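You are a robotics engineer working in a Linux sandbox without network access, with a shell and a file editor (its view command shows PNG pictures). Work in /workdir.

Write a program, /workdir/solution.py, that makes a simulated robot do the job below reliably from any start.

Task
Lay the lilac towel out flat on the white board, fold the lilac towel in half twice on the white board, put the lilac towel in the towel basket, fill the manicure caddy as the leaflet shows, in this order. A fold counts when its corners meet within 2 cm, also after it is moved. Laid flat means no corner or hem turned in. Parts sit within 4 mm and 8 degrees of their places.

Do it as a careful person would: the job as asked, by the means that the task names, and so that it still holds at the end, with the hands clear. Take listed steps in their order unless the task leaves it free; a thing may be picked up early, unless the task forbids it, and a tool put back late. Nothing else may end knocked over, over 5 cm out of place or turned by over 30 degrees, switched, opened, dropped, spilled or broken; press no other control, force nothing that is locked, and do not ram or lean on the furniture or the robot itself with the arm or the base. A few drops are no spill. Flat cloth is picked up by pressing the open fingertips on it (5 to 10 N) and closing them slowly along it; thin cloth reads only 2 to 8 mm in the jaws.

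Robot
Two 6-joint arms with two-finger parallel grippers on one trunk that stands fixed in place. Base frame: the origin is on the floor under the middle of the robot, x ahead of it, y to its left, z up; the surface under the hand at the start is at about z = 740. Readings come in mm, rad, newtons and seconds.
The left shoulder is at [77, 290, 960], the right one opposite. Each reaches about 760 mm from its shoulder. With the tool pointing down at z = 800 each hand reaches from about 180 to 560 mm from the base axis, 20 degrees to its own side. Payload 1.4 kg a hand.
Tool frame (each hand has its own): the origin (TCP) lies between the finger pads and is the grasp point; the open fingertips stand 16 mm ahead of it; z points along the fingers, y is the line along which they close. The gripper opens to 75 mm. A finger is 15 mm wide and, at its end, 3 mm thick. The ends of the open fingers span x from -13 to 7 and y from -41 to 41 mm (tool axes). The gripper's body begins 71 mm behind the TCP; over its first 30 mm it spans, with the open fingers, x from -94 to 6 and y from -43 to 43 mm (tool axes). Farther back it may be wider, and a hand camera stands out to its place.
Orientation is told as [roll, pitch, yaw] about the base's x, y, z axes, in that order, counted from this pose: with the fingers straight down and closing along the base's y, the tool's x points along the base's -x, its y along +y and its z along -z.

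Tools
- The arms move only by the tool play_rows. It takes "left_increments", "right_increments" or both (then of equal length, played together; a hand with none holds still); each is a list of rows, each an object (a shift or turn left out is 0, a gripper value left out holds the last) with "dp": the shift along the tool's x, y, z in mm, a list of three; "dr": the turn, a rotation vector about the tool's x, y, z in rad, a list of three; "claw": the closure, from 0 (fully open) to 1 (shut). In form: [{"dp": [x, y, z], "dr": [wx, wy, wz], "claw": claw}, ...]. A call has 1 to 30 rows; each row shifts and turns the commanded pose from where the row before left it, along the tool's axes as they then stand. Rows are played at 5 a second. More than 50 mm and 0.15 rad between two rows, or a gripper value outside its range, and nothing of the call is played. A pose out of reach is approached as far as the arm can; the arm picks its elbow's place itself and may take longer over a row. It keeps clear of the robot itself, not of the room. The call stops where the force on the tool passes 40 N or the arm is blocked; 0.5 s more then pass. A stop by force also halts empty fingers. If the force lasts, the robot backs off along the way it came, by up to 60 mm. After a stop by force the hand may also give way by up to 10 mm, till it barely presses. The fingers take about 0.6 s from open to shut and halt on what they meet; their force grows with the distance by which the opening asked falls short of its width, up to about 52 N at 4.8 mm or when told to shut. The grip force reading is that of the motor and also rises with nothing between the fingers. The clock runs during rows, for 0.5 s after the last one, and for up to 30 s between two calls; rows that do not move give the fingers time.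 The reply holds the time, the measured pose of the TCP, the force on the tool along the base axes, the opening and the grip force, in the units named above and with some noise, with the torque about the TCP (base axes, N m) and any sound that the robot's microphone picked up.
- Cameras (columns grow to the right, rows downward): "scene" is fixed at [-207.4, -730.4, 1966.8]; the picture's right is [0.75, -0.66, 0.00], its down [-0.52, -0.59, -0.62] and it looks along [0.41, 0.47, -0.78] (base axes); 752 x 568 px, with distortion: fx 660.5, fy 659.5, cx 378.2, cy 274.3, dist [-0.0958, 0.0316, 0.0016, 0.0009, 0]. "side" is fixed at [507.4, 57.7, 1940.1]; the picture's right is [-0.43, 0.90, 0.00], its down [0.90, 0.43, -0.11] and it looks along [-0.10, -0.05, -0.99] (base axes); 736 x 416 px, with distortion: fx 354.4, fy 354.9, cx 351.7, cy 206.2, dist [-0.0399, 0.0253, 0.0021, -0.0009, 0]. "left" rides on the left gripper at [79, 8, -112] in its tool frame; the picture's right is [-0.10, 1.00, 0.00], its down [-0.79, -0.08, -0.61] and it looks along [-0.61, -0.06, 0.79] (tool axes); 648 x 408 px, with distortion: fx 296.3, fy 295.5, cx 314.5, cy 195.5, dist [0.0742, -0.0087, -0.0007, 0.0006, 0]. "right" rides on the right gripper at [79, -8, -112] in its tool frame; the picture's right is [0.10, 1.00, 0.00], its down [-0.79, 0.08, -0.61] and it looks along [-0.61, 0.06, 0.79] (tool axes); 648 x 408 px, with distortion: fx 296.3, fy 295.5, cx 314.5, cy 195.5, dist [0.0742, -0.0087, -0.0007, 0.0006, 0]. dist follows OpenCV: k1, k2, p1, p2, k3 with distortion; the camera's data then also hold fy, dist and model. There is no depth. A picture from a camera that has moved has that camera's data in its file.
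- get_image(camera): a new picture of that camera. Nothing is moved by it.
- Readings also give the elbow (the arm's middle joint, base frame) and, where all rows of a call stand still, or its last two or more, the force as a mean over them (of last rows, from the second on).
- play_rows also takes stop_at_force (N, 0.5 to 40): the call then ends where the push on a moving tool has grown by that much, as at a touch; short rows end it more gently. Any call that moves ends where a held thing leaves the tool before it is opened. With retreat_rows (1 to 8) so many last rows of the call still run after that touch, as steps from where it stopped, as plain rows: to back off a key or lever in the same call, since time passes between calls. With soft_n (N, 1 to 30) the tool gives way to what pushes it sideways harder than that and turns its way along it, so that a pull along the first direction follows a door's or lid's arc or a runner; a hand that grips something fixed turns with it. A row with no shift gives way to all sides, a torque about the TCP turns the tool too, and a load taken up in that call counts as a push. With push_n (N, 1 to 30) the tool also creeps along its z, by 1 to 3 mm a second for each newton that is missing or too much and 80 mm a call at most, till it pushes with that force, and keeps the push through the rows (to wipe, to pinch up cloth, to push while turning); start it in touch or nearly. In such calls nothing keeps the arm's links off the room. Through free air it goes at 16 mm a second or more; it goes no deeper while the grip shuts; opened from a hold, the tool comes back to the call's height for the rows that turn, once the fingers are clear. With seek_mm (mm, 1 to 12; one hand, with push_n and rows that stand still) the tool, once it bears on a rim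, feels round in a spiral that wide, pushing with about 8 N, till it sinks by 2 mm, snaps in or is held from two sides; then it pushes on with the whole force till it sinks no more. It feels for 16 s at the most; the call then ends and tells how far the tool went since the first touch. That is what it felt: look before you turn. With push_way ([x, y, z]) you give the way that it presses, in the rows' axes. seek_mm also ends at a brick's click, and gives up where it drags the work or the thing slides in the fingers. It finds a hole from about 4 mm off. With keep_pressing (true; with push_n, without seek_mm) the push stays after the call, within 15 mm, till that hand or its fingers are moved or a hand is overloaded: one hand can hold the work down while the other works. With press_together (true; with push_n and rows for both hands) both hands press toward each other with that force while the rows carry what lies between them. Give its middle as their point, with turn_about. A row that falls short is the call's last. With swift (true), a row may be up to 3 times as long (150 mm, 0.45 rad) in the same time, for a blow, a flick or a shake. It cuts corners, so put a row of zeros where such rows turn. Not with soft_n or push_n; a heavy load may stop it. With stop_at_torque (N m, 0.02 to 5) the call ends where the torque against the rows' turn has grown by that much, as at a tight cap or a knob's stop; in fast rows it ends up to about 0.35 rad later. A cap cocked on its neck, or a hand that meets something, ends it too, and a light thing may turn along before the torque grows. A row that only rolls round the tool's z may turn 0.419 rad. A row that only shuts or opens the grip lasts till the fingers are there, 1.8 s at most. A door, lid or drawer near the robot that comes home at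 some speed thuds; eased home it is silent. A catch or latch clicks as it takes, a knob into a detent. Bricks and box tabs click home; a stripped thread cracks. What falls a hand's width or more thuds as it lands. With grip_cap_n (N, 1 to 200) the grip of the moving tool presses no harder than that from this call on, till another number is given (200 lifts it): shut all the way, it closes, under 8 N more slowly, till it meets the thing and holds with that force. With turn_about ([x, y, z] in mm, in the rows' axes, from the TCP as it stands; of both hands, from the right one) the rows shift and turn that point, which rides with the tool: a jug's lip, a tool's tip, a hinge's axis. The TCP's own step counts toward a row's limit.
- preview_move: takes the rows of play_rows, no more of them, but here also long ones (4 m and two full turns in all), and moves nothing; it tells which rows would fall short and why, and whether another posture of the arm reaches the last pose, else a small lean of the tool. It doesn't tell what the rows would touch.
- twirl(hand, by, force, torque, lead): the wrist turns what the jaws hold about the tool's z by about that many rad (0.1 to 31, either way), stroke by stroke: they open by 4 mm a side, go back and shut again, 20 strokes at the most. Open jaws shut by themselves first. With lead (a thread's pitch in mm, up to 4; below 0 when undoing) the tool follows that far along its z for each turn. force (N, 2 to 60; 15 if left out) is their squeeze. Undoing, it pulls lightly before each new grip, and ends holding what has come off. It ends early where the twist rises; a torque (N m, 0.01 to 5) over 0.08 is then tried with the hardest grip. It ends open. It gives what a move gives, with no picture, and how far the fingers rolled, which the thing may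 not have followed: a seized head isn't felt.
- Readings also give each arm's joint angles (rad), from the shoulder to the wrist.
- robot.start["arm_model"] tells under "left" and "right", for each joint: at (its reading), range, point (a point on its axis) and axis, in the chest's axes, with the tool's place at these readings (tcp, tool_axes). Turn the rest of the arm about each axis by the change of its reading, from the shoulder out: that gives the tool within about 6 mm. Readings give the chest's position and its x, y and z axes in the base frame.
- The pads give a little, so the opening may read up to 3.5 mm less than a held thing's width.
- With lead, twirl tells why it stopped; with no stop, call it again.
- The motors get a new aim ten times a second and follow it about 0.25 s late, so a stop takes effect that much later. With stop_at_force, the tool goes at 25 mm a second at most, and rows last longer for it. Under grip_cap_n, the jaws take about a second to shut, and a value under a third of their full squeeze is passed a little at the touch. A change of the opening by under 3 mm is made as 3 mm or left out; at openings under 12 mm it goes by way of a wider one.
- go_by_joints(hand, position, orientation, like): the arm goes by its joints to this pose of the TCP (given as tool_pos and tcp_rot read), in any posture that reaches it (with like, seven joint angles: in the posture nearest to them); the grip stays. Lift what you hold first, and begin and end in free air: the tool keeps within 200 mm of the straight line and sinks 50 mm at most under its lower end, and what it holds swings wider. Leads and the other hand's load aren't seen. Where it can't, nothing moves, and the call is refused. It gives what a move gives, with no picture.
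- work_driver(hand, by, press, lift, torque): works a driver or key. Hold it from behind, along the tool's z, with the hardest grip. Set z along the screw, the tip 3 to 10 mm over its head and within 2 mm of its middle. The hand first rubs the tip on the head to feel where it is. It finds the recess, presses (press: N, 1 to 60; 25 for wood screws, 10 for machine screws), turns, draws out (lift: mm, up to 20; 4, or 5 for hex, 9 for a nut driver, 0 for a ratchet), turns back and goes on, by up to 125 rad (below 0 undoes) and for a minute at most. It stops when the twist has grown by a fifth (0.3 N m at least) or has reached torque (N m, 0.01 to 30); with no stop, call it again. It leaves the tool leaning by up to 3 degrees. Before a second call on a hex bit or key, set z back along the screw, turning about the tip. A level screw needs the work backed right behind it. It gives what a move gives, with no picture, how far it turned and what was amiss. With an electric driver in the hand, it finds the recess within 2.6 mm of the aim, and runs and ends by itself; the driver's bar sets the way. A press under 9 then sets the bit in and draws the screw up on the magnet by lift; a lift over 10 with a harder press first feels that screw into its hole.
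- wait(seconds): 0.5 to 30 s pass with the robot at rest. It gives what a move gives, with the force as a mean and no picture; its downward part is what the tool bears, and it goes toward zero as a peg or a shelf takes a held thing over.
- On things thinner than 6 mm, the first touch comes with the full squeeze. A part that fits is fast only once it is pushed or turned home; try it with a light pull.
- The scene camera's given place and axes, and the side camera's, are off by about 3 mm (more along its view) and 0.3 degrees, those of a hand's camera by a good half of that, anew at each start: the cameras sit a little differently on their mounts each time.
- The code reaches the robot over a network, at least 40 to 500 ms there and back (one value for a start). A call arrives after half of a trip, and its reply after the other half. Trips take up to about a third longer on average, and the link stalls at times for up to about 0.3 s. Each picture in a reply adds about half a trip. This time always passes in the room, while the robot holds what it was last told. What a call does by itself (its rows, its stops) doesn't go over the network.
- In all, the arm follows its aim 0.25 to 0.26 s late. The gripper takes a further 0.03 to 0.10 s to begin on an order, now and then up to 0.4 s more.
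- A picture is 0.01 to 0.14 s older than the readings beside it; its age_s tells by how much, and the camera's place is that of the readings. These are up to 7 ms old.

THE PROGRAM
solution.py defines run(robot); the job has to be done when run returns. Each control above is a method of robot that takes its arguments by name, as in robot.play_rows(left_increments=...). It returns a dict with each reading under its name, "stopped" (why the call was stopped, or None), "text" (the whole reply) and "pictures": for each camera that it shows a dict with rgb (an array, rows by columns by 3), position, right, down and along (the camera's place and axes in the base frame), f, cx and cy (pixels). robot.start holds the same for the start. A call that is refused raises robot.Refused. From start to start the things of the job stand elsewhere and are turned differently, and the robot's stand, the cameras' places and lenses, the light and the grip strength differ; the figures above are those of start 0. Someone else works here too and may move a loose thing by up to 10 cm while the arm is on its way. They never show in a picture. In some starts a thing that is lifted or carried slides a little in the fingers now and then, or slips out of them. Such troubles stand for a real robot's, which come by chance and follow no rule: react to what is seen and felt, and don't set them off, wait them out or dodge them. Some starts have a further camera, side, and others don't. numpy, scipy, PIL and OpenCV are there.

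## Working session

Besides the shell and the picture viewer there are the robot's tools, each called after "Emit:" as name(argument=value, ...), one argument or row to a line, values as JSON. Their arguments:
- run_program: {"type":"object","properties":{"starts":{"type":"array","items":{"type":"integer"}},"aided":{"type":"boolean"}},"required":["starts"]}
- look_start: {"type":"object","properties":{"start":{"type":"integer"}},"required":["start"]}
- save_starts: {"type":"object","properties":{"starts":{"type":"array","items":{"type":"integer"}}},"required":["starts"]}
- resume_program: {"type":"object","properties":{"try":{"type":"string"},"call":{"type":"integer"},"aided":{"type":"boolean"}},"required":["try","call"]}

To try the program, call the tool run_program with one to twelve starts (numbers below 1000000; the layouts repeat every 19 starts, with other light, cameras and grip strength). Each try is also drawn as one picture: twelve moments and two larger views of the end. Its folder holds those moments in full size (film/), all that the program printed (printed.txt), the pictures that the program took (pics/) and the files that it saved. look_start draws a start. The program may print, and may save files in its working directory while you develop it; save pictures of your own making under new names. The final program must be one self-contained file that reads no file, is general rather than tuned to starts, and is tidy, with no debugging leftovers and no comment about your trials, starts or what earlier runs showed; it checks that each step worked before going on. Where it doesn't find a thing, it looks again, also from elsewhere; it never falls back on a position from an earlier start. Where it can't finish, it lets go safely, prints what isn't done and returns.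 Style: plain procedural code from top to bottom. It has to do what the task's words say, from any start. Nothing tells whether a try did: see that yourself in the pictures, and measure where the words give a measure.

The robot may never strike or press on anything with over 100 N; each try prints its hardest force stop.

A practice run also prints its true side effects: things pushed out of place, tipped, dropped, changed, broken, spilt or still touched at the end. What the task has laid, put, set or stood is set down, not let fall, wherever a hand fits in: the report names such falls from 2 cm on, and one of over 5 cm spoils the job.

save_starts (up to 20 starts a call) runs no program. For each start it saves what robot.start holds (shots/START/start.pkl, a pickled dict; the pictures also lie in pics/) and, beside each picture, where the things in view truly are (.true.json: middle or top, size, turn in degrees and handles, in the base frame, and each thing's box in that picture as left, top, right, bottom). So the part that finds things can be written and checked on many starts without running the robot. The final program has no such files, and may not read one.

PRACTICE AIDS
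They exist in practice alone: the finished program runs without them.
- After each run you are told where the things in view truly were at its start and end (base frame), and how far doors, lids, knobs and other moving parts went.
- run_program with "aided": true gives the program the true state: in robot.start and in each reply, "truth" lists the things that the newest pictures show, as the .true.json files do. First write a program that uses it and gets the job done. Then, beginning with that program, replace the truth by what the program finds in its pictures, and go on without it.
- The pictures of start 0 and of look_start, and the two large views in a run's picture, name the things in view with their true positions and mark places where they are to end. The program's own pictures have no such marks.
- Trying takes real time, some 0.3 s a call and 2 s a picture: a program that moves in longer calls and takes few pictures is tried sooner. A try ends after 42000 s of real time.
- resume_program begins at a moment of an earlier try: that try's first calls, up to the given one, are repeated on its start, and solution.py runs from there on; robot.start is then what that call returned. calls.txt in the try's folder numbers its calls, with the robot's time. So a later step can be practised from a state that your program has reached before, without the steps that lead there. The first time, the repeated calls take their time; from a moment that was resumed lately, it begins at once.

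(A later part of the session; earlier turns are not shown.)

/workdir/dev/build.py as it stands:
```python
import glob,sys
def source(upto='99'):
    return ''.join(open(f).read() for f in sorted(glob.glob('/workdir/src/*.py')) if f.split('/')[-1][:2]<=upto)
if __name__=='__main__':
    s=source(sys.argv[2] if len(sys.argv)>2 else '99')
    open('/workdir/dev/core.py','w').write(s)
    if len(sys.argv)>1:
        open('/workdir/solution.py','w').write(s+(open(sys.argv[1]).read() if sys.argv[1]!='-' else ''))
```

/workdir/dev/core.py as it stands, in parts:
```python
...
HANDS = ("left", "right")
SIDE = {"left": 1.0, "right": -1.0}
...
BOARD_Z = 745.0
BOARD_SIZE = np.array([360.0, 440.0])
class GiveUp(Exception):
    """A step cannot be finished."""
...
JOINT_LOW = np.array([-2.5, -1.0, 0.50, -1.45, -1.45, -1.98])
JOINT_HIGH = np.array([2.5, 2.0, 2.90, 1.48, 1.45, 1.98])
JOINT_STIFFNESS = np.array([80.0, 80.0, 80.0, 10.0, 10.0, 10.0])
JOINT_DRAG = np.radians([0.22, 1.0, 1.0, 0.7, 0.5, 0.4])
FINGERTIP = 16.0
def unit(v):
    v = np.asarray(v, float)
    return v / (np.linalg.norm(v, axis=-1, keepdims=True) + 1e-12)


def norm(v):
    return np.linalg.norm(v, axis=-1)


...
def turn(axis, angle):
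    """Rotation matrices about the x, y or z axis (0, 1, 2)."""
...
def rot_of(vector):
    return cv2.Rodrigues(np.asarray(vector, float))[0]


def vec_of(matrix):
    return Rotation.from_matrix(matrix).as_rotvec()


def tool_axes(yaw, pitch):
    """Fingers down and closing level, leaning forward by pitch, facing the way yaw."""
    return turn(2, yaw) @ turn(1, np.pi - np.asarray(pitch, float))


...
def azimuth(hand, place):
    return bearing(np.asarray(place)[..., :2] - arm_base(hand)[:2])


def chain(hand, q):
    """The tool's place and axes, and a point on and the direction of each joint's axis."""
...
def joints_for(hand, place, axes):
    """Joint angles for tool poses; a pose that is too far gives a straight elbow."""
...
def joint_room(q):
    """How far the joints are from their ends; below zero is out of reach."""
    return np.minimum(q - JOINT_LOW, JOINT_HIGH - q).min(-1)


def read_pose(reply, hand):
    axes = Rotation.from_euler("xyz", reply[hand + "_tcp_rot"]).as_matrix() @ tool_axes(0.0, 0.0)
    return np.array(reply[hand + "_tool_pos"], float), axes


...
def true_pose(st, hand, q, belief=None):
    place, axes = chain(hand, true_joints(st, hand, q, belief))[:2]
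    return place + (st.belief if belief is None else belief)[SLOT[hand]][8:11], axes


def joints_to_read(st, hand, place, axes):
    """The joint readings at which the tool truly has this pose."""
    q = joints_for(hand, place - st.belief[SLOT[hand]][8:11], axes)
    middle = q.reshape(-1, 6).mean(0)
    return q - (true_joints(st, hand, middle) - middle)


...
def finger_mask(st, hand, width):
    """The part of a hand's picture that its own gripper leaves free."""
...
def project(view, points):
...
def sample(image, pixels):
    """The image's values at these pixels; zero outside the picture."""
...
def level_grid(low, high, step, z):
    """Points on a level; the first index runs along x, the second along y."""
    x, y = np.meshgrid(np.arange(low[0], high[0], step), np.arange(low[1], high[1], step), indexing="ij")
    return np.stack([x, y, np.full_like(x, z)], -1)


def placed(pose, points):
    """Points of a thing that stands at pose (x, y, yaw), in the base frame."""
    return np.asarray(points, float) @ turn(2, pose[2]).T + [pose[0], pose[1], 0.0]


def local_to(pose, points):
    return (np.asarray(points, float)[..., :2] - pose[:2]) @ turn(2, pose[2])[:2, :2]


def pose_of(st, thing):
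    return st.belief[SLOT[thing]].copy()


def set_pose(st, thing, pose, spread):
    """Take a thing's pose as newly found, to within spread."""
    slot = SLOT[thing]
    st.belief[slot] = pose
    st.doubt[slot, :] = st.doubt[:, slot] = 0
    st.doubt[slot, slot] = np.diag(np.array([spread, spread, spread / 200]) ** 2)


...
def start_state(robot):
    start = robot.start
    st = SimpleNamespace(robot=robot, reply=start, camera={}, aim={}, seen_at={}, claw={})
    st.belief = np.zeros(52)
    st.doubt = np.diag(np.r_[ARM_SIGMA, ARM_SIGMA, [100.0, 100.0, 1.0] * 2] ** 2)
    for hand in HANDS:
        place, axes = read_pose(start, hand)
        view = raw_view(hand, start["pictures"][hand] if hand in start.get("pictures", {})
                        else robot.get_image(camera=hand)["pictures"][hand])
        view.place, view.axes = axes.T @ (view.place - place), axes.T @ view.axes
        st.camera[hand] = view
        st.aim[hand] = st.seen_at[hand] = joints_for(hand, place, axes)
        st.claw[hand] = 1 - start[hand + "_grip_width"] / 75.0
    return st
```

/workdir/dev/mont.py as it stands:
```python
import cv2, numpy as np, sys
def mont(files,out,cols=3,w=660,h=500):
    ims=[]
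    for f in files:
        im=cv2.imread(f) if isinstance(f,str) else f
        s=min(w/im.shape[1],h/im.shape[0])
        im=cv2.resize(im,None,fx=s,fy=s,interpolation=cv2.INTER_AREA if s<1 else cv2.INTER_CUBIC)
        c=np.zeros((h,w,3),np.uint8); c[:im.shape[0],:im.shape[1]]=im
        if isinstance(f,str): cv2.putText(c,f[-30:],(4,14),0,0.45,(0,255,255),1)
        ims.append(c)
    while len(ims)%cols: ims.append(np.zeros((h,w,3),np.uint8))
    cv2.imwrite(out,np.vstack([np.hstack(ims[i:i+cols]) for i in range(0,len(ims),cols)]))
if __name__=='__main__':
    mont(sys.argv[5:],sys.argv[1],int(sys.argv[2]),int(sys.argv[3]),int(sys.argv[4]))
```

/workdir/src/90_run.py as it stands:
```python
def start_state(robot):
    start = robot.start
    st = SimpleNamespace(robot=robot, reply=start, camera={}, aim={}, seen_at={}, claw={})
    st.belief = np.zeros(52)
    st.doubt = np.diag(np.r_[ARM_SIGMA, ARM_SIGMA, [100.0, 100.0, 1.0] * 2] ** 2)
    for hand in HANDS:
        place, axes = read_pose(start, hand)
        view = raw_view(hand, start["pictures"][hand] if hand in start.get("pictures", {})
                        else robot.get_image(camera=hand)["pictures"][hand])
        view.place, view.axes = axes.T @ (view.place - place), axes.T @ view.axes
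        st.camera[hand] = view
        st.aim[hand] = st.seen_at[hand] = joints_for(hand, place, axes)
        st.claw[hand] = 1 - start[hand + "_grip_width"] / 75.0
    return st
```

```bash
cd /workdir; python3 - <<'E'
import pickle,numpy as np,sys
sys.path.insert(0,'/workdir/dev')
from core import *
np.set_printoptions(precision=2,suppress=True,linewidth=200)
L=pickle.load(open('/workdir/runs/004_start0/log.pkl','rb'))
prev={}
for e in L:
    r=e[1]
    if 't' not in r: continue
    for h in HANDS:
        q=joints_for(h,*read_pose(r,h)); a=joints_for(h,*e[2][h])
        if h in prev and norm(a-prev[h])>1e-3:
            print(e[0],h[0],'da',np.degrees(a-prev[h]).round(0),'lag',np.degrees(a-q)*np.sign(a-prev[h]), 'q',q, r[h+'_joint angles'])
        prev[h]=a
E
```

```text
cal l da [-89.  58. -74.  18. -12. -70.] lag [ 0.2  -0.78 -2.67 -1.33  0.42  0.48] q [-0.55  1.05  0.51  1.49 -0.21 -1.21] [0.552, 1.051, 0.0, 0.517, 1.487, 1.777, 1.211]
cal l da [-13. -23.  30. -11.  -8.   6.] lag [-0.06  1.15  0.18  0.39  0.47  0.8 ] q [-0.79  0.65  1.07  1.28 -0.34 -1.12] [0.789, 0.651, 0.0, 1.072, 1.276, 1.909, 1.124]
cal l da [ 5. 10. -2. -0. 19. 49.] lag [ 0.19  0.61  0.19 -0.1   0.59  0.61] q [-0.71  0.79  1.03  1.26 -0.02 -0.27] [0.709, 0.796, 0.0, 1.033, 1.26, 1.593, 0.274]
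cal l da [-16. -18.  22. -20.  -9. -10.] lag [-0.04  1.29  0.57  0.53  0.45  0.26] q [-0.98  0.51  1.4   0.92 -0.16 -0.43] [0.984, 0.51, 0.0, 1.396, 0.918, 1.73, 0.435]
cal l da [ 21.   8.  -0.   2.  -9. -35.] lag [-0.07  1.28  1.28  0.66  0.49  0.77] q [-0.62  0.6   1.42  0.93 -0.32 -1.03] [0.616, 0.597, 0.0, 1.424, 0.925, 1.888, 1.035]
cal l da [-14.   2. -19.  12.  17.  55.] lag [0.04 0.59 0.56 0.39 1.03 0.64] q [-0.87  0.65  1.07  1.14 -0.04 -0.1 ] [0.866, 0.646, 0.0, 1.075, 1.136, 1.613, 0.096]
cal l da [ 34.  23. -21.  17.   8. -59.] lag [-0.07  0.76  0.5   0.23  0.74  0.44] q [-0.27  1.04  0.7   1.44  0.1  -1.11] [0.269, 1.042, 0.0, 0.709, 1.436, 1.471, 1.107]
cal l da [-30. -32.  38. -14.  11. 136.] lag [ 0.19  0.58 -0.49 -0.62  0.84  0.8 ] q [-0.79  0.51  1.36  1.18  0.3   1.25] [0.789, 0.511, 0.0, 1.361, 1.183, 1.274, -1.255]
cal l da [ 14.   0.   5.  -5. -13. -27.] lag [ 0.05  0.58 -0.12  0.06  0.47  0.32] q [-0.55  0.49  1.45  1.11  0.1   0.8 ] [0.552, 0.49, 0.0, 1.452, 1.108, 1.475, -0.805]
cal l da [ -6.   1.   5. -13. -19. -96.] lag [ 0.19  0.7  -0.22 -0.48  0.52  0.32] q [-0.65  0.5   1.55  0.88 -0.24 -0.88] [0.648, 0.504, 0.0, 1.546, 0.874, 1.812, 0.878]
park l da [ 95. -28.  18.  15.  14.  51.] lag [-0.22 -0.81 -0.79  0.56  0.53  0.18] q [ 1.01  0.02  1.87  1.14 -0.01  0.  ] [-1.007, 0.021, 0.0, 1.871, 1.141, 1.58, 0.0]
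cal r da [77. 23. -3. -7. -2. 18.] lag [ 0.22  0.97  0.95  0.03  0.54 -0.04] q [ 0.34  0.42  1.82  1.02 -0.03  0.32] [0.346, 0.421, 0.0, 1.82, 1.023, 1.539, 0.318]
cal r da [ 10.  12. -20.  11.   8. -48.] lag [ 0.3   0.19 -0.13  0.12  0.49  0.38] q [ 0.51  0.64  1.46  1.21  0.1  -0.52] [0.511, 0.642, 0.0, 1.461, 1.208, 1.669, -0.522]
cal r da [ 7. -5. -8.  1. -3. 79.] lag [ 0.36  1.35 -0.07 -0.44 -0.37  0.69] q [0.63 0.58 1.31 1.23 0.04 0.85] [0.632, 0.583, 0.0, 1.314, 1.232, 1.613, 0.846]
cal r da [-32.  -2.   3. -17.  -1. -45.] lag [ 0.11 -0.16  0.3   0.98  0.74  0.27] q [0.09 0.51 1.36 0.95 0.04 0.08] [0.087, 0.513, 0.0, 1.365, 0.949, 1.609, 0.079]
cal r da [33. -1.  5.  4.  1.  6.] lag [-0.04 -0.46 -0.46  0.67  0.14  0.18] q [0.66 0.49 1.46 0.99 0.03 0.18] [0.658, 0.492, 0.0, 1.459, 0.986, 1.606, 0.183]
cal r da [-19.  14. -31.  11.  -9. -31.] lag [0.28 1.13 1.13 0.84 0.97 0.57] q [ 0.32  0.73  0.93  1.17 -0.1  -0.35] [0.325, 0.728, 0.0, 0.927, 1.171, 1.47, -0.349]
cal r da [11. -2. 15.  9.  9. -7.] lag [0.07 0.47 0.18 0.52 0.35 0.35] q [ 0.5   0.72  1.16  1.34  0.04 -0.47] [0.504, 0.719, 0.0, 1.166, 1.335, 1.607, -0.471]
cal r da [ -0.  -3.   5. -21.  -7.  10.] lag [0.08 1.39 0.66 0.79 0.87 0.24] q [ 0.51  0.69  1.24  0.99 -0.07 -0.31] [0.504, 0.686, 0.0, 1.239, 0.99, 1.503, -0.311]
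cal r da [-27.  -4.   6.  12.   5.  61.] lag [0.43 0.84 0.1  0.46 0.28 0.21] q [0.04 0.6  1.35 1.18 0.01 0.76] [0.042, 0.602, 0.0, 1.349, 1.185, 1.576, 0.761]
cal r da [ 15.  -4.  -1.  -8.  -5. -60.] lag [ 0.16  1.09 -0.19  0.37  0.81  0.46] q [ 0.29  0.53  1.34  1.06 -0.06 -0.28] [0.291, 0.534, 0.0, 1.342, 1.058, 1.515, -0.283]
park r da [-74. -28.  29.   5.   4.  16.] lag [ 0.53 -0.79 -0.96  0.92  0.45 -0.13] q [-0.99  0.02  1.87  1.13 -0.01 -0.  ] [-0.995, 0.021, 0.0, 1.874, 1.134, 1.562, -0.002]
above r da [ 84.  51. -49.   4.   0.  -1.] lag [ 0.18  0.87  1.04  0.87 -0.56  0.32] q [ 0.46  0.91  1.01  1.2   0.01 -0.01] [0.463, 0.911, 0.0, 1.018, 1.201, 1.581, -0.01]
above r da [  0.   4.   7. -12.   0.   0.] lag [ 0.    0.92 -0.32 -0.09 -0.   -0.  ] q [ 0.46  0.98  1.13  1.02  0.01 -0.01] [0.464, 0.981, 0.0, 1.133, 1.016, 1.58, -0.01]
lift r da [  0.  -4. -18.  23.   0.   0.] lag [-0.    1.47  6.73  5.92 -0.    0.  ] q [ 0.47  0.95  0.92  1.31  0.   -0.02] [0.466, 0.946, 0.0, 0.927, 1.309, 1.573, -0.019]
lift r da [  7. -47.  17. -27.  -1.   0.] lag [ 0.28 -1.02 -8.56 -4.22  0.19 -0.37] q [ 0.58  0.09  1.25  0.87 -0.01 -0.  ] [0.579, 0.086, 0.0, 1.248, 0.866, 1.56, -0.002]
look l da [-73. -20.  35. -38.  20.  31.] lag [ 0.25 -0.78 -0.09  0.43  0.72  0.16] q [-0.26 -0.33  2.47  0.5   0.33  0.55] [0.258, -0.33, 0.0, 2.468, 0.496, 1.241, -0.546]
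park l da [ 73.  20. -35.  38. -20. -31.] lag [-0.09  1.19  1.22  0.47  0.77  0.78] q [1.01 0.01 1.88 1.14 0.01 0.02] [-1.005, 0.014, 0.0, 1.878, 1.141, 1.557, -0.016]
lay r da [  6.  43. -49.  24.   4.   4.] lag [1.36 4.19 5.06 3.18 0.41 1.05] q [0.66 0.77 0.33 1.3  0.05 0.05] [0.658, 0.775, 0.0, 0.326, 1.3, 1.616, 0.044]
lay r da [ -8. -20.  73. -30.  -2.  -1.] lag [ -1.79  -6.24 -13.38 -10.08  -0.31  -1.57] q [0.52 0.39 1.75 0.66 0.01 0.02] [0.518, 0.387, 0.0, 1.747, 0.656, 1.58, 0.019]
lay r da [-15.  -5.  36. -19.  -1.  -4.] lag [ -3.27  -0.62  -7.16 -10.87  -1.33  -3.43] q [ 0.22  0.39  2.27  0.31 -0.03 -0.08] [0.223, 0.394, 0.0, 2.265, 0.307, 1.546, -0.079]
up r da [  3. -23. -12.  35.  -1.  -8.] lag [ 5.23 -6.3  13.13  9.88 -1.36 -4.26] q [ 0.25 -0.1   2.15  0.94 -0.04 -0.23] [0.246, -0.101, 0.0, 2.152, 0.939, 1.531, -0.236]
park r da [-77.   2.  -4.   2.   1.   9.] lag [-6.26 -3.85  5.8   9.62  4.56  6.35] q [-1.11  0.1   1.96  0.98 -0.08 -0.11] [-1.112, 0.101, 0.0, 1.958, 0.983, 1.492, -0.115]
```

```bash
cd /workdir; cat > src/40_move.py <<'E'
# ---------------------------------------------------------------- room for the hands

BODY_BALLS = np.array([[79, 0, -112, 30], [45, 0, -110, 22], [-44, 0, -166, 45], [-44, 0, -120, 40]]
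                      + [[x, y, -88, 24] for x in (-16, -72) for y in (-32, 0, 32)], float)
FINGER_BALLS = np.array([[-3, 1, 6, 9], [-8, 2, -10, 14], [-14, 3, -28, 20], [-8, 12, -56, 17], [-34, 12, -56, 17]], float)


def balls(place, axes, width, fingers=True):
    """Centres and radii of balls that fill the hand at these poses."""
    parts = [BODY_BALLS] + [(FINGER_BALLS + [0, width / 2, 0, 0]) * [1, side, 1, 1] for side in (-1, 1) if fingers]
    parts = np.concatenate(parts)
    return place[..., None, :] + parts[:, :3] @ np.swapaxes(axes, -1, -2), parts[:, 3]


def block(pose, size, top, rim=0.0):
    """An upright prism to keep clear of: a rectangle with a rounded rim about it."""
    return SimpleNamespace(pose=np.asarray(pose, float), size=np.asarray(size, float), top=top, rim=rim)


def gap_to(thing, centres, radii):
    beside = norm(np.maximum(np.abs(local_to(thing.pose, centres)) - thing.size / 2, 0)) - thing.rim
    above = centres[..., 2] - thing.top
    return (np.hypot(np.maximum(beside, 0), np.maximum(above, 0)) + np.minimum(np.maximum(beside, above), 0) - radii).min(-1)


def round_the_board(st):
    """Blocks for whatever stands about the board: bottles to its left, the leaflet behind them, the basket."""
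    board = pose_of(st, "board")
    far, side = BOARD_SIZE / 2
    return [block([*placed(board, [x, y, 0])[:2], board[2]], size, top)
            for x, y, size, top in ((0, side + 320, (900, 600), 838), (0, -side - 310, (900, 600), 788),
                                    (far + 230, side + 50, (400, 640), 1010))]


def clearance(place, axes, width, things):
    """The smallest gap between the hand and these things, the table and the robot's own stand."""
    centres, radii = balls(place, axes, width)
    stand = [block([0, 0, 0], (270, 900), 925), block([0, 0, 0], (0, 0), 2000, 70)]
    body, body_radii = balls(place, axes, width, fingers=False)
    gaps = [gap_to(thing, centres, radii) for thing in things + stand] + [(body[..., 2] - body_radii).min(-1) - BOARD_Z]
    return np.min(gaps, 0)


def hands_apart(left, right):
    """The gap between the two hands at these poses."""
    (a, a_radii), (b, b_radii) = balls(*left, 40.0), balls(*right, 40.0)
    return (norm(a[..., :, None, :] - b[..., None, :, :]) - a_radii[:, None] - b_radii).min((-1, -2))


def reachable(st, hand, place, axes):
    return joint_room(joints_to_read(st, hand, place, axes))


# ---------------------------------------------------------------- moving the arms

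def joints_now(st, hand):
    return joints_for(hand, *read_pose(st.reply, hand))


def pose_now(st, hand):
    return true_pose(st, hand, joints_now(st, hand))


def claw_for(width):
    return float(np.clip(1 - width / 75.0, 0, 1))


def play(st, aims, widths=None, **options):
    """Play aims in joint space, one a row. widths: for a hand, the openings that it takes along the way."""
    for first in range(0, len(next(iter(aims.values()))), 30):
        rows = {}
        for hand, path in aims.items():
            place, axes = chain(hand, st.aim[hand])[:2]
            rows[hand + "_increments"] = []
            for index in range(first, min(first + 30, len(path))):
                st.aim[hand] = path[index]
                new_place, new_axes = chain(hand, path[index])[:2]
                row = {"dp": (axes.T @ (new_place - place)).tolist(), "dr": vec_of(axes.T @ new_axes).tolist()}
                if hand in (widths or {}):
                    row["claw"] = claw_for(np.broadcast_to(widths[hand], len(path))[index])
                rows[hand + "_increments"].append(row)
                place, axes = new_place, new_axes
        st.reply = st.robot.play_rows(**rows, **options)
        if st.reply["stopped"] or "out of reach" in st.reply["text"]:
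            for hand in aims:
                st.aim[hand], st.adrift[hand] = joints_now(st, hand), True
            return False
    return True


def follow(st, paths, speed=45.0, widths=None, lead=0.8, **options):
    """Move along paths in joint space, of equal length; each joint's aim leads it by its drag."""
    aims, effort = {}, 0.0
    for hand, path in paths.items():
        moves = np.diff(np.concatenate([[joints_now(st, hand)], path]), axis=0)
        led = np.clip(path + lead * JOINT_DRAG * np.tanh(moves * len(path) / 0.01), JOINT_LOW - 0.02, JOINT_HIGH + 0.02)
        aims[hand] = np.concatenate([[st.aim[hand]], led])
        places, axes = zip(*[chain(hand, q)[:2] for q in aims[hand]])
        turns = norm(vec_of(np.swapaxes(axes[:-1], 1, 2) @ np.array(axes[1:])))
        effort = np.maximum(effort, np.maximum(norm(np.diff(places, axis=0)) / speed, turns / 0.13))
    done = np.r_[0, np.cumsum(effort + 1e-6)]
    count = int(np.ceil(done[-1] + min(2.5, done[-1]) + 0.5))
    pace = np.minimum(np.minimum((np.arange(count) + 1) / 2, (count - np.arange(count) - 0.5) / 3.5), 1)
    marks = np.cumsum(pace) * done[-1] / pace.sum()
    return play(st, {hand: np.stack([np.interp(marks, done, joint) for joint in path.T], -1)
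                     for hand, path in aims.items()}, widths, **options)


def through(st, hand, poses):
    """A path in joint space on straight lines through true poses, from where the hand is."""
    poses, shares = [pose_now(st, hand)] + list(poses), np.linspace(0, 1, 13)[1:]
    path = []
    for (start, start_axes), (end, end_axes) in zip(poses, poses[1:]):
        swing = vec_of(start_axes.T @ end_axes)
        path += [joints_to_read(st, hand, start + share * (end - start), start_axes @ rot_of(share * swing)) for share in shares]
    return np.clip(path, JOINT_LOW, JOINT_HIGH)


def go(st, poses, speed=30.0, widths=None, **options):
    """Take hands on straight lines through their lists of poses."""
    return follow(st, {hand: through(st, hand, way) for hand, way in poses.items()}, speed, widths, **options)


def swing_to(st, goals, things, widths=None, speed=45.0):
    """Take hands to poses by their joints, by a higher way where the direct one passes too near these things."""
    paths = {}
    for hand, (place, axes) in goals.items():
        start, end = joints_now(st, hand), np.clip(joints_to_read(st, hand, place, axes), JOINT_LOW, JOINT_HIGH)
        best = (-np.inf, None)
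        for rise in (0.0, 0.15, 0.3, 0.5, 0.7):
            shares = np.linspace(0, 1, 25)[1:, None]
            arch = np.minimum(1.6 * np.sin(np.pi * shares), 1) * rise * np.array([0, -1, 0.25, 0.4, 0, 0])
            path = np.clip(start + shares * (end - start) + arch, JOINT_LOW, JOINT_HIGH)
            places, turned = map(np.array, zip(*[true_pose(st, hand, q) for q in path]))
            gaps = np.minimum(clearance(places, turned, 75.0, things), places[:, 2] - 790)
            spare = min((gaps - np.minimum(25, np.linspace(gaps[0], gaps[-1], len(gaps)) - 3)).min(), 0)
            best = max(best, (spare, path), key=lambda item: item[0])
        paths[hand] = best[1]
    return follow(st, paths, speed, widths)


def settle(st, goals, within=2.0, tries=3):
    """Close in on true poses, joint by joint, against the joints' drag."""
    for _ in range(tries):
        aims = {}
        for hand, (place, axes) in goals.items():
            now, now_axes = pose_now(st, hand)
            if norm(now - place) > within or norm(vec_of(now_axes.T @ axes)) > 0.01 * within:
                q, wanted = joints_now(st, hand), joints_to_read(st, hand, place, axes)
                way = np.sign(wanted - q) * (np.abs(wanted - q) > 0.0008 * within)
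                lead = np.clip(way * (st.aim[hand] - q), 0.8 * JOINT_DRAG, 1.6 * JOINT_DRAG)
                aims[hand] = np.clip(wanted + way * lead, JOINT_LOW - 0.03, JOINT_HIGH + 0.03)
        if not aims:
            return True
        shift_aims(st, aims)
    return all(norm(pose_now(st, hand)[0] - place) <= within for hand, (place, _) in goals.items())


def shift_aims(st, aims, widths=None, rows=3):
    """Bring the aims straight to these joint angles."""
    rows = max(rows, *[int(np.abs(aim - st.aim[hand]).sum() / 0.09) + 1 for hand, aim in aims.items()])
    return play(st, {hand: np.linspace(st.aim[hand], aim, rows + 1)[1:] for hand, aim in aims.items()}, widths)


def pressing(hand, q, force):
    """The aim at which an arm that is held at q pushes with this force at its fingertips."""
    place, axes, points, ways = chain(hand, q)
    torques = np.cross(ways, place + FINGERTIP * axes[:, 2] - points) @ force / 1000
    return q + torques / JOINT_STIFFNESS + 0.6 * JOINT_DRAG * np.tanh(torques / JOINT_STIFFNESS / JOINT_DRAG)


def set_jaws(st, widths, rows=1):
    """Open or shut the fingers, evenly over so many rows."""
    steps = {hand: np.linspace(st.reply[hand + "_grip_width"], width, rows + 1)[1:] for hand, width in widths.items()}
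    tremble = np.array([0, 0, 0, 0, 0, 1e-3]) * ((rows - 1 - np.arange(rows)) % 2)[:, None]
    play(st, {hand: st.aim[hand] + tremble for hand in widths}, steps)


def park(st, hands):
    """Hands high and to the side, out of each other's way and of the cameras'."""
    spots = {hand: (np.array([290.0, 330.0 * SIDE[hand], 990.0]), tool_axes(0.0, 0.25)) for hand in hands}
    swing_to(st, spots, round_the_board(st))


def viewpoint(st, hand, points, things, width=75.0, distance=330.0, unlike=(), slant=1.0):
    """A pose from which this hand's camera sees the points well: steeply, from about that distance."""
    random = np.random.default_rng(0)
    count, middle, own = 6000, points.mean(0), st.camera[hand]
    sight = unit(np.c_[random.normal(0, 0.6, (count, 2)), np.ones(count)])
    camera = middle + sight * distance * random.uniform(0.7, 1.5, (count, 1))
    facing = azimuth(hand, camera)
    axes = (tool_axes(facing, random.uniform(-0.3, 0.9, count)) @ turn(0, random.normal(0, 0.35, count))
            @ turn(2, random.uniform(-1.8, 1.8, count)))
    place = camera - axes @ own.place
    q = joints_to_read(st, hand, place, axes)
    fit = (joint_room(q) > 0.06) & (q[:, 2] > 0.75) & (place[:, 2] > 850) & (clearance(place, axes, width, things) > 30)
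    place, axes, camera, q, sight = place[fit], axes[fit], camera[fit], q[fit], sight[fit]
    local = (points - place[:, None]) @ axes
    margin = cv2.erode(finger_mask(st, hand, width), np.ones((25, 25), np.uint8), borderValue=0)
    seen = sample(margin, project(own, local)) * ((local - own.place) @ own.axes[:, 2] > 50)
    away = camera[:, None] - points
    score = (3 * seen.mean(1) - slant * np.arccos(unit(away)[..., 2]).mean(1) - np.abs(np.log(norm(away).mean(1) / distance))
             - 0.1 * norm(q - joints_now(st, hand)))
    for other in unlike:
        score -= 2.0 * np.exp(-(norm(sight - unit(other - middle)) / 0.35) ** 2)
    if not len(score):
        raise GiveUp("no pose to look from")
    return place[score.argmax()], axes[score.argmax()]


E
python3 - <<'E'
s=open('/workdir/src/90_run.py').read()
s=s.replace('claw={})','adrift={hand: False for hand in HANDS})').replace('''        st.claw[hand] = 1 - start[hand + "_grip_width"] / 75.0
''','')
open('/workdir/src/90_run.py','w').write(s)
E
python3 dev/build.py; cat > dev/t10.py <<'E'
import sys,pickle,time; sys.path.insert(0,'/workdir/dev')
from core import *
from mont import mont
np.set_printoptions(precision=2,suppress=True,linewidth=200)
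ims=[]
for i in (0,2,5,11):
    s=pickle.load(open(f'shots/{i}/start.pkl','rb')); st=start_state(SimpleNamespace(start=s))
    import json
    b=[t for t in json.load(open(f'shots/{i}/pics/000_side.true.json'))['things'] if t['name']=='white board'][0]
    set_pose(st,'board',[*b['top'][:2],np.radians(b['yaw']+90)],5); B=pose_of(st,'board')
    pts=placed(B,level_grid((-160,-180),(161,181),53,745).reshape(-1,3))
    for h in HANDS:
      for w in (75,0):
        t=time.time(); p,R=viewpoint(st,h,pts,round_the_board(st),w,distance=420); own=st.camera[h]
        v=SimpleNamespace(place=p+R@own.place,axes=R@own.axes,lens=own.lens,dist=own.dist)
        im=np.dstack([finger_mask(st,h,w)*100]*3)
        for u in project(v,pts): cv2.circle(im,tuple(np.int32(u)),3,(0,255,0),-1)
        ims.append(im); print(i,h,w,B,'cam',v.place,'q',joints_for(h,p,R),'slant',np.degrees(np.arccos(unit(v.place-pts.mean(0))[2])).round(),round(time.time()-t,2))
mont(ims,'v/m1.png',4,400,255)
E
python3 dev/t10.py
```

```text
0 left 75 [480.   -68.    -0.02] cam [ 321.39   33.22 1188.  ] q [-0.44  0.39  1.2   1.21  0.54 -1.31] slant 24.0 0.04
0 left 0 [480.   -68.    -0.02] cam [ 282.04  132.13 1177.46] q [-0.32  0.25  1.36  1.09  0.87 -0.69] slant 34.0 0.04
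0 right 75 [480.   -68.    -0.02] cam [ 339.75 -132.38 1181.27] q [ 0.15  0.3   1.3   1.41 -0.41  1.19] slant 18.0 0.04
0 right 0 [480.   -68.    -0.02] cam [ 292.71 -356.24 1209.93] q [ 0.25 -0.1   1.51  1.15  0.39 -0.88] slant 35.0 0.04
2 left 75 [408.    53.     0.02] cam [ 250.12  154.19 1188.  ] q [-0.13 -0.06  1.72  1.25  0.58 -1.12] slant 24.0 0.04
2 left 0 [408.    53.     0.02] cam [ 322.79  134.24 1281.38] q [-1.    0.1   1.24  1.17 -0.58  1.31] slant 14.0 0.04
2 right 75 [408.    53.     0.02] cam [ 198.17  -52.71 1122.45] q [ 0.62  0.03  1.75  1.12 -0.23  1.22] slant 31.0 0.04
2 right 0 [408.    53.     0.02] cam [ 139.81 -133.2  1014.43] q [ 0.77 -0.24  2.24  0.54 -0.33  0.47] slant 49.0 0.04
5 left 75 [496.   -16.     0.02] cam [ 338.12   85.19 1188.  ] q [-0.28  0.31  1.32  1.19  0.54 -1.29] slant 24.0 0.04
5 left 0 [496.   -16.     0.02] cam [ 119.44  133.8  1135.34] q [-0.98 -0.08  1.62  1.25  0.16 -0.34] slant 47.0 0.04
5 right 75 [496.   -16.     0.02] cam [ 347.7  -189.05 1205.18] q [ 0.79  0.18  1.36  1.33  0.46 -1.1 ] slant 25.0 0.04
5 right 0 [496.   -16.     0.02] cam [ 309.44 -304.27 1209.93] q [ 0.45 -0.07  1.48  1.14  0.38 -0.89] slant 35.0 0.04
11 left 75 [491.  35.   0.] cam [ 280.06  137.93 1186.17] q [-0.23  0.17  1.4   1.3   0.52 -0.91] slant 29.0 0.04
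11 left 0 [491.  35.   0.] cam [ 405.42  116.25 1281.38] q [-0.84  0.44  0.8   1.24 -0.53  1.4 ] slant 14.0 0.04
11 right 75 [491.  35.   0.] cam [ 429.35  -33.96 1175.92] q [ 0.92  0.64  0.84  1.38  0.36 -1.48] slant 10.0 0.04
11 right 0 [491.  35.   0.] cam [ 304.08 -253.26 1209.93] q [ 0.66 -0.08  1.48  1.14  0.38 -0.89] slant 35.0 0.04
```

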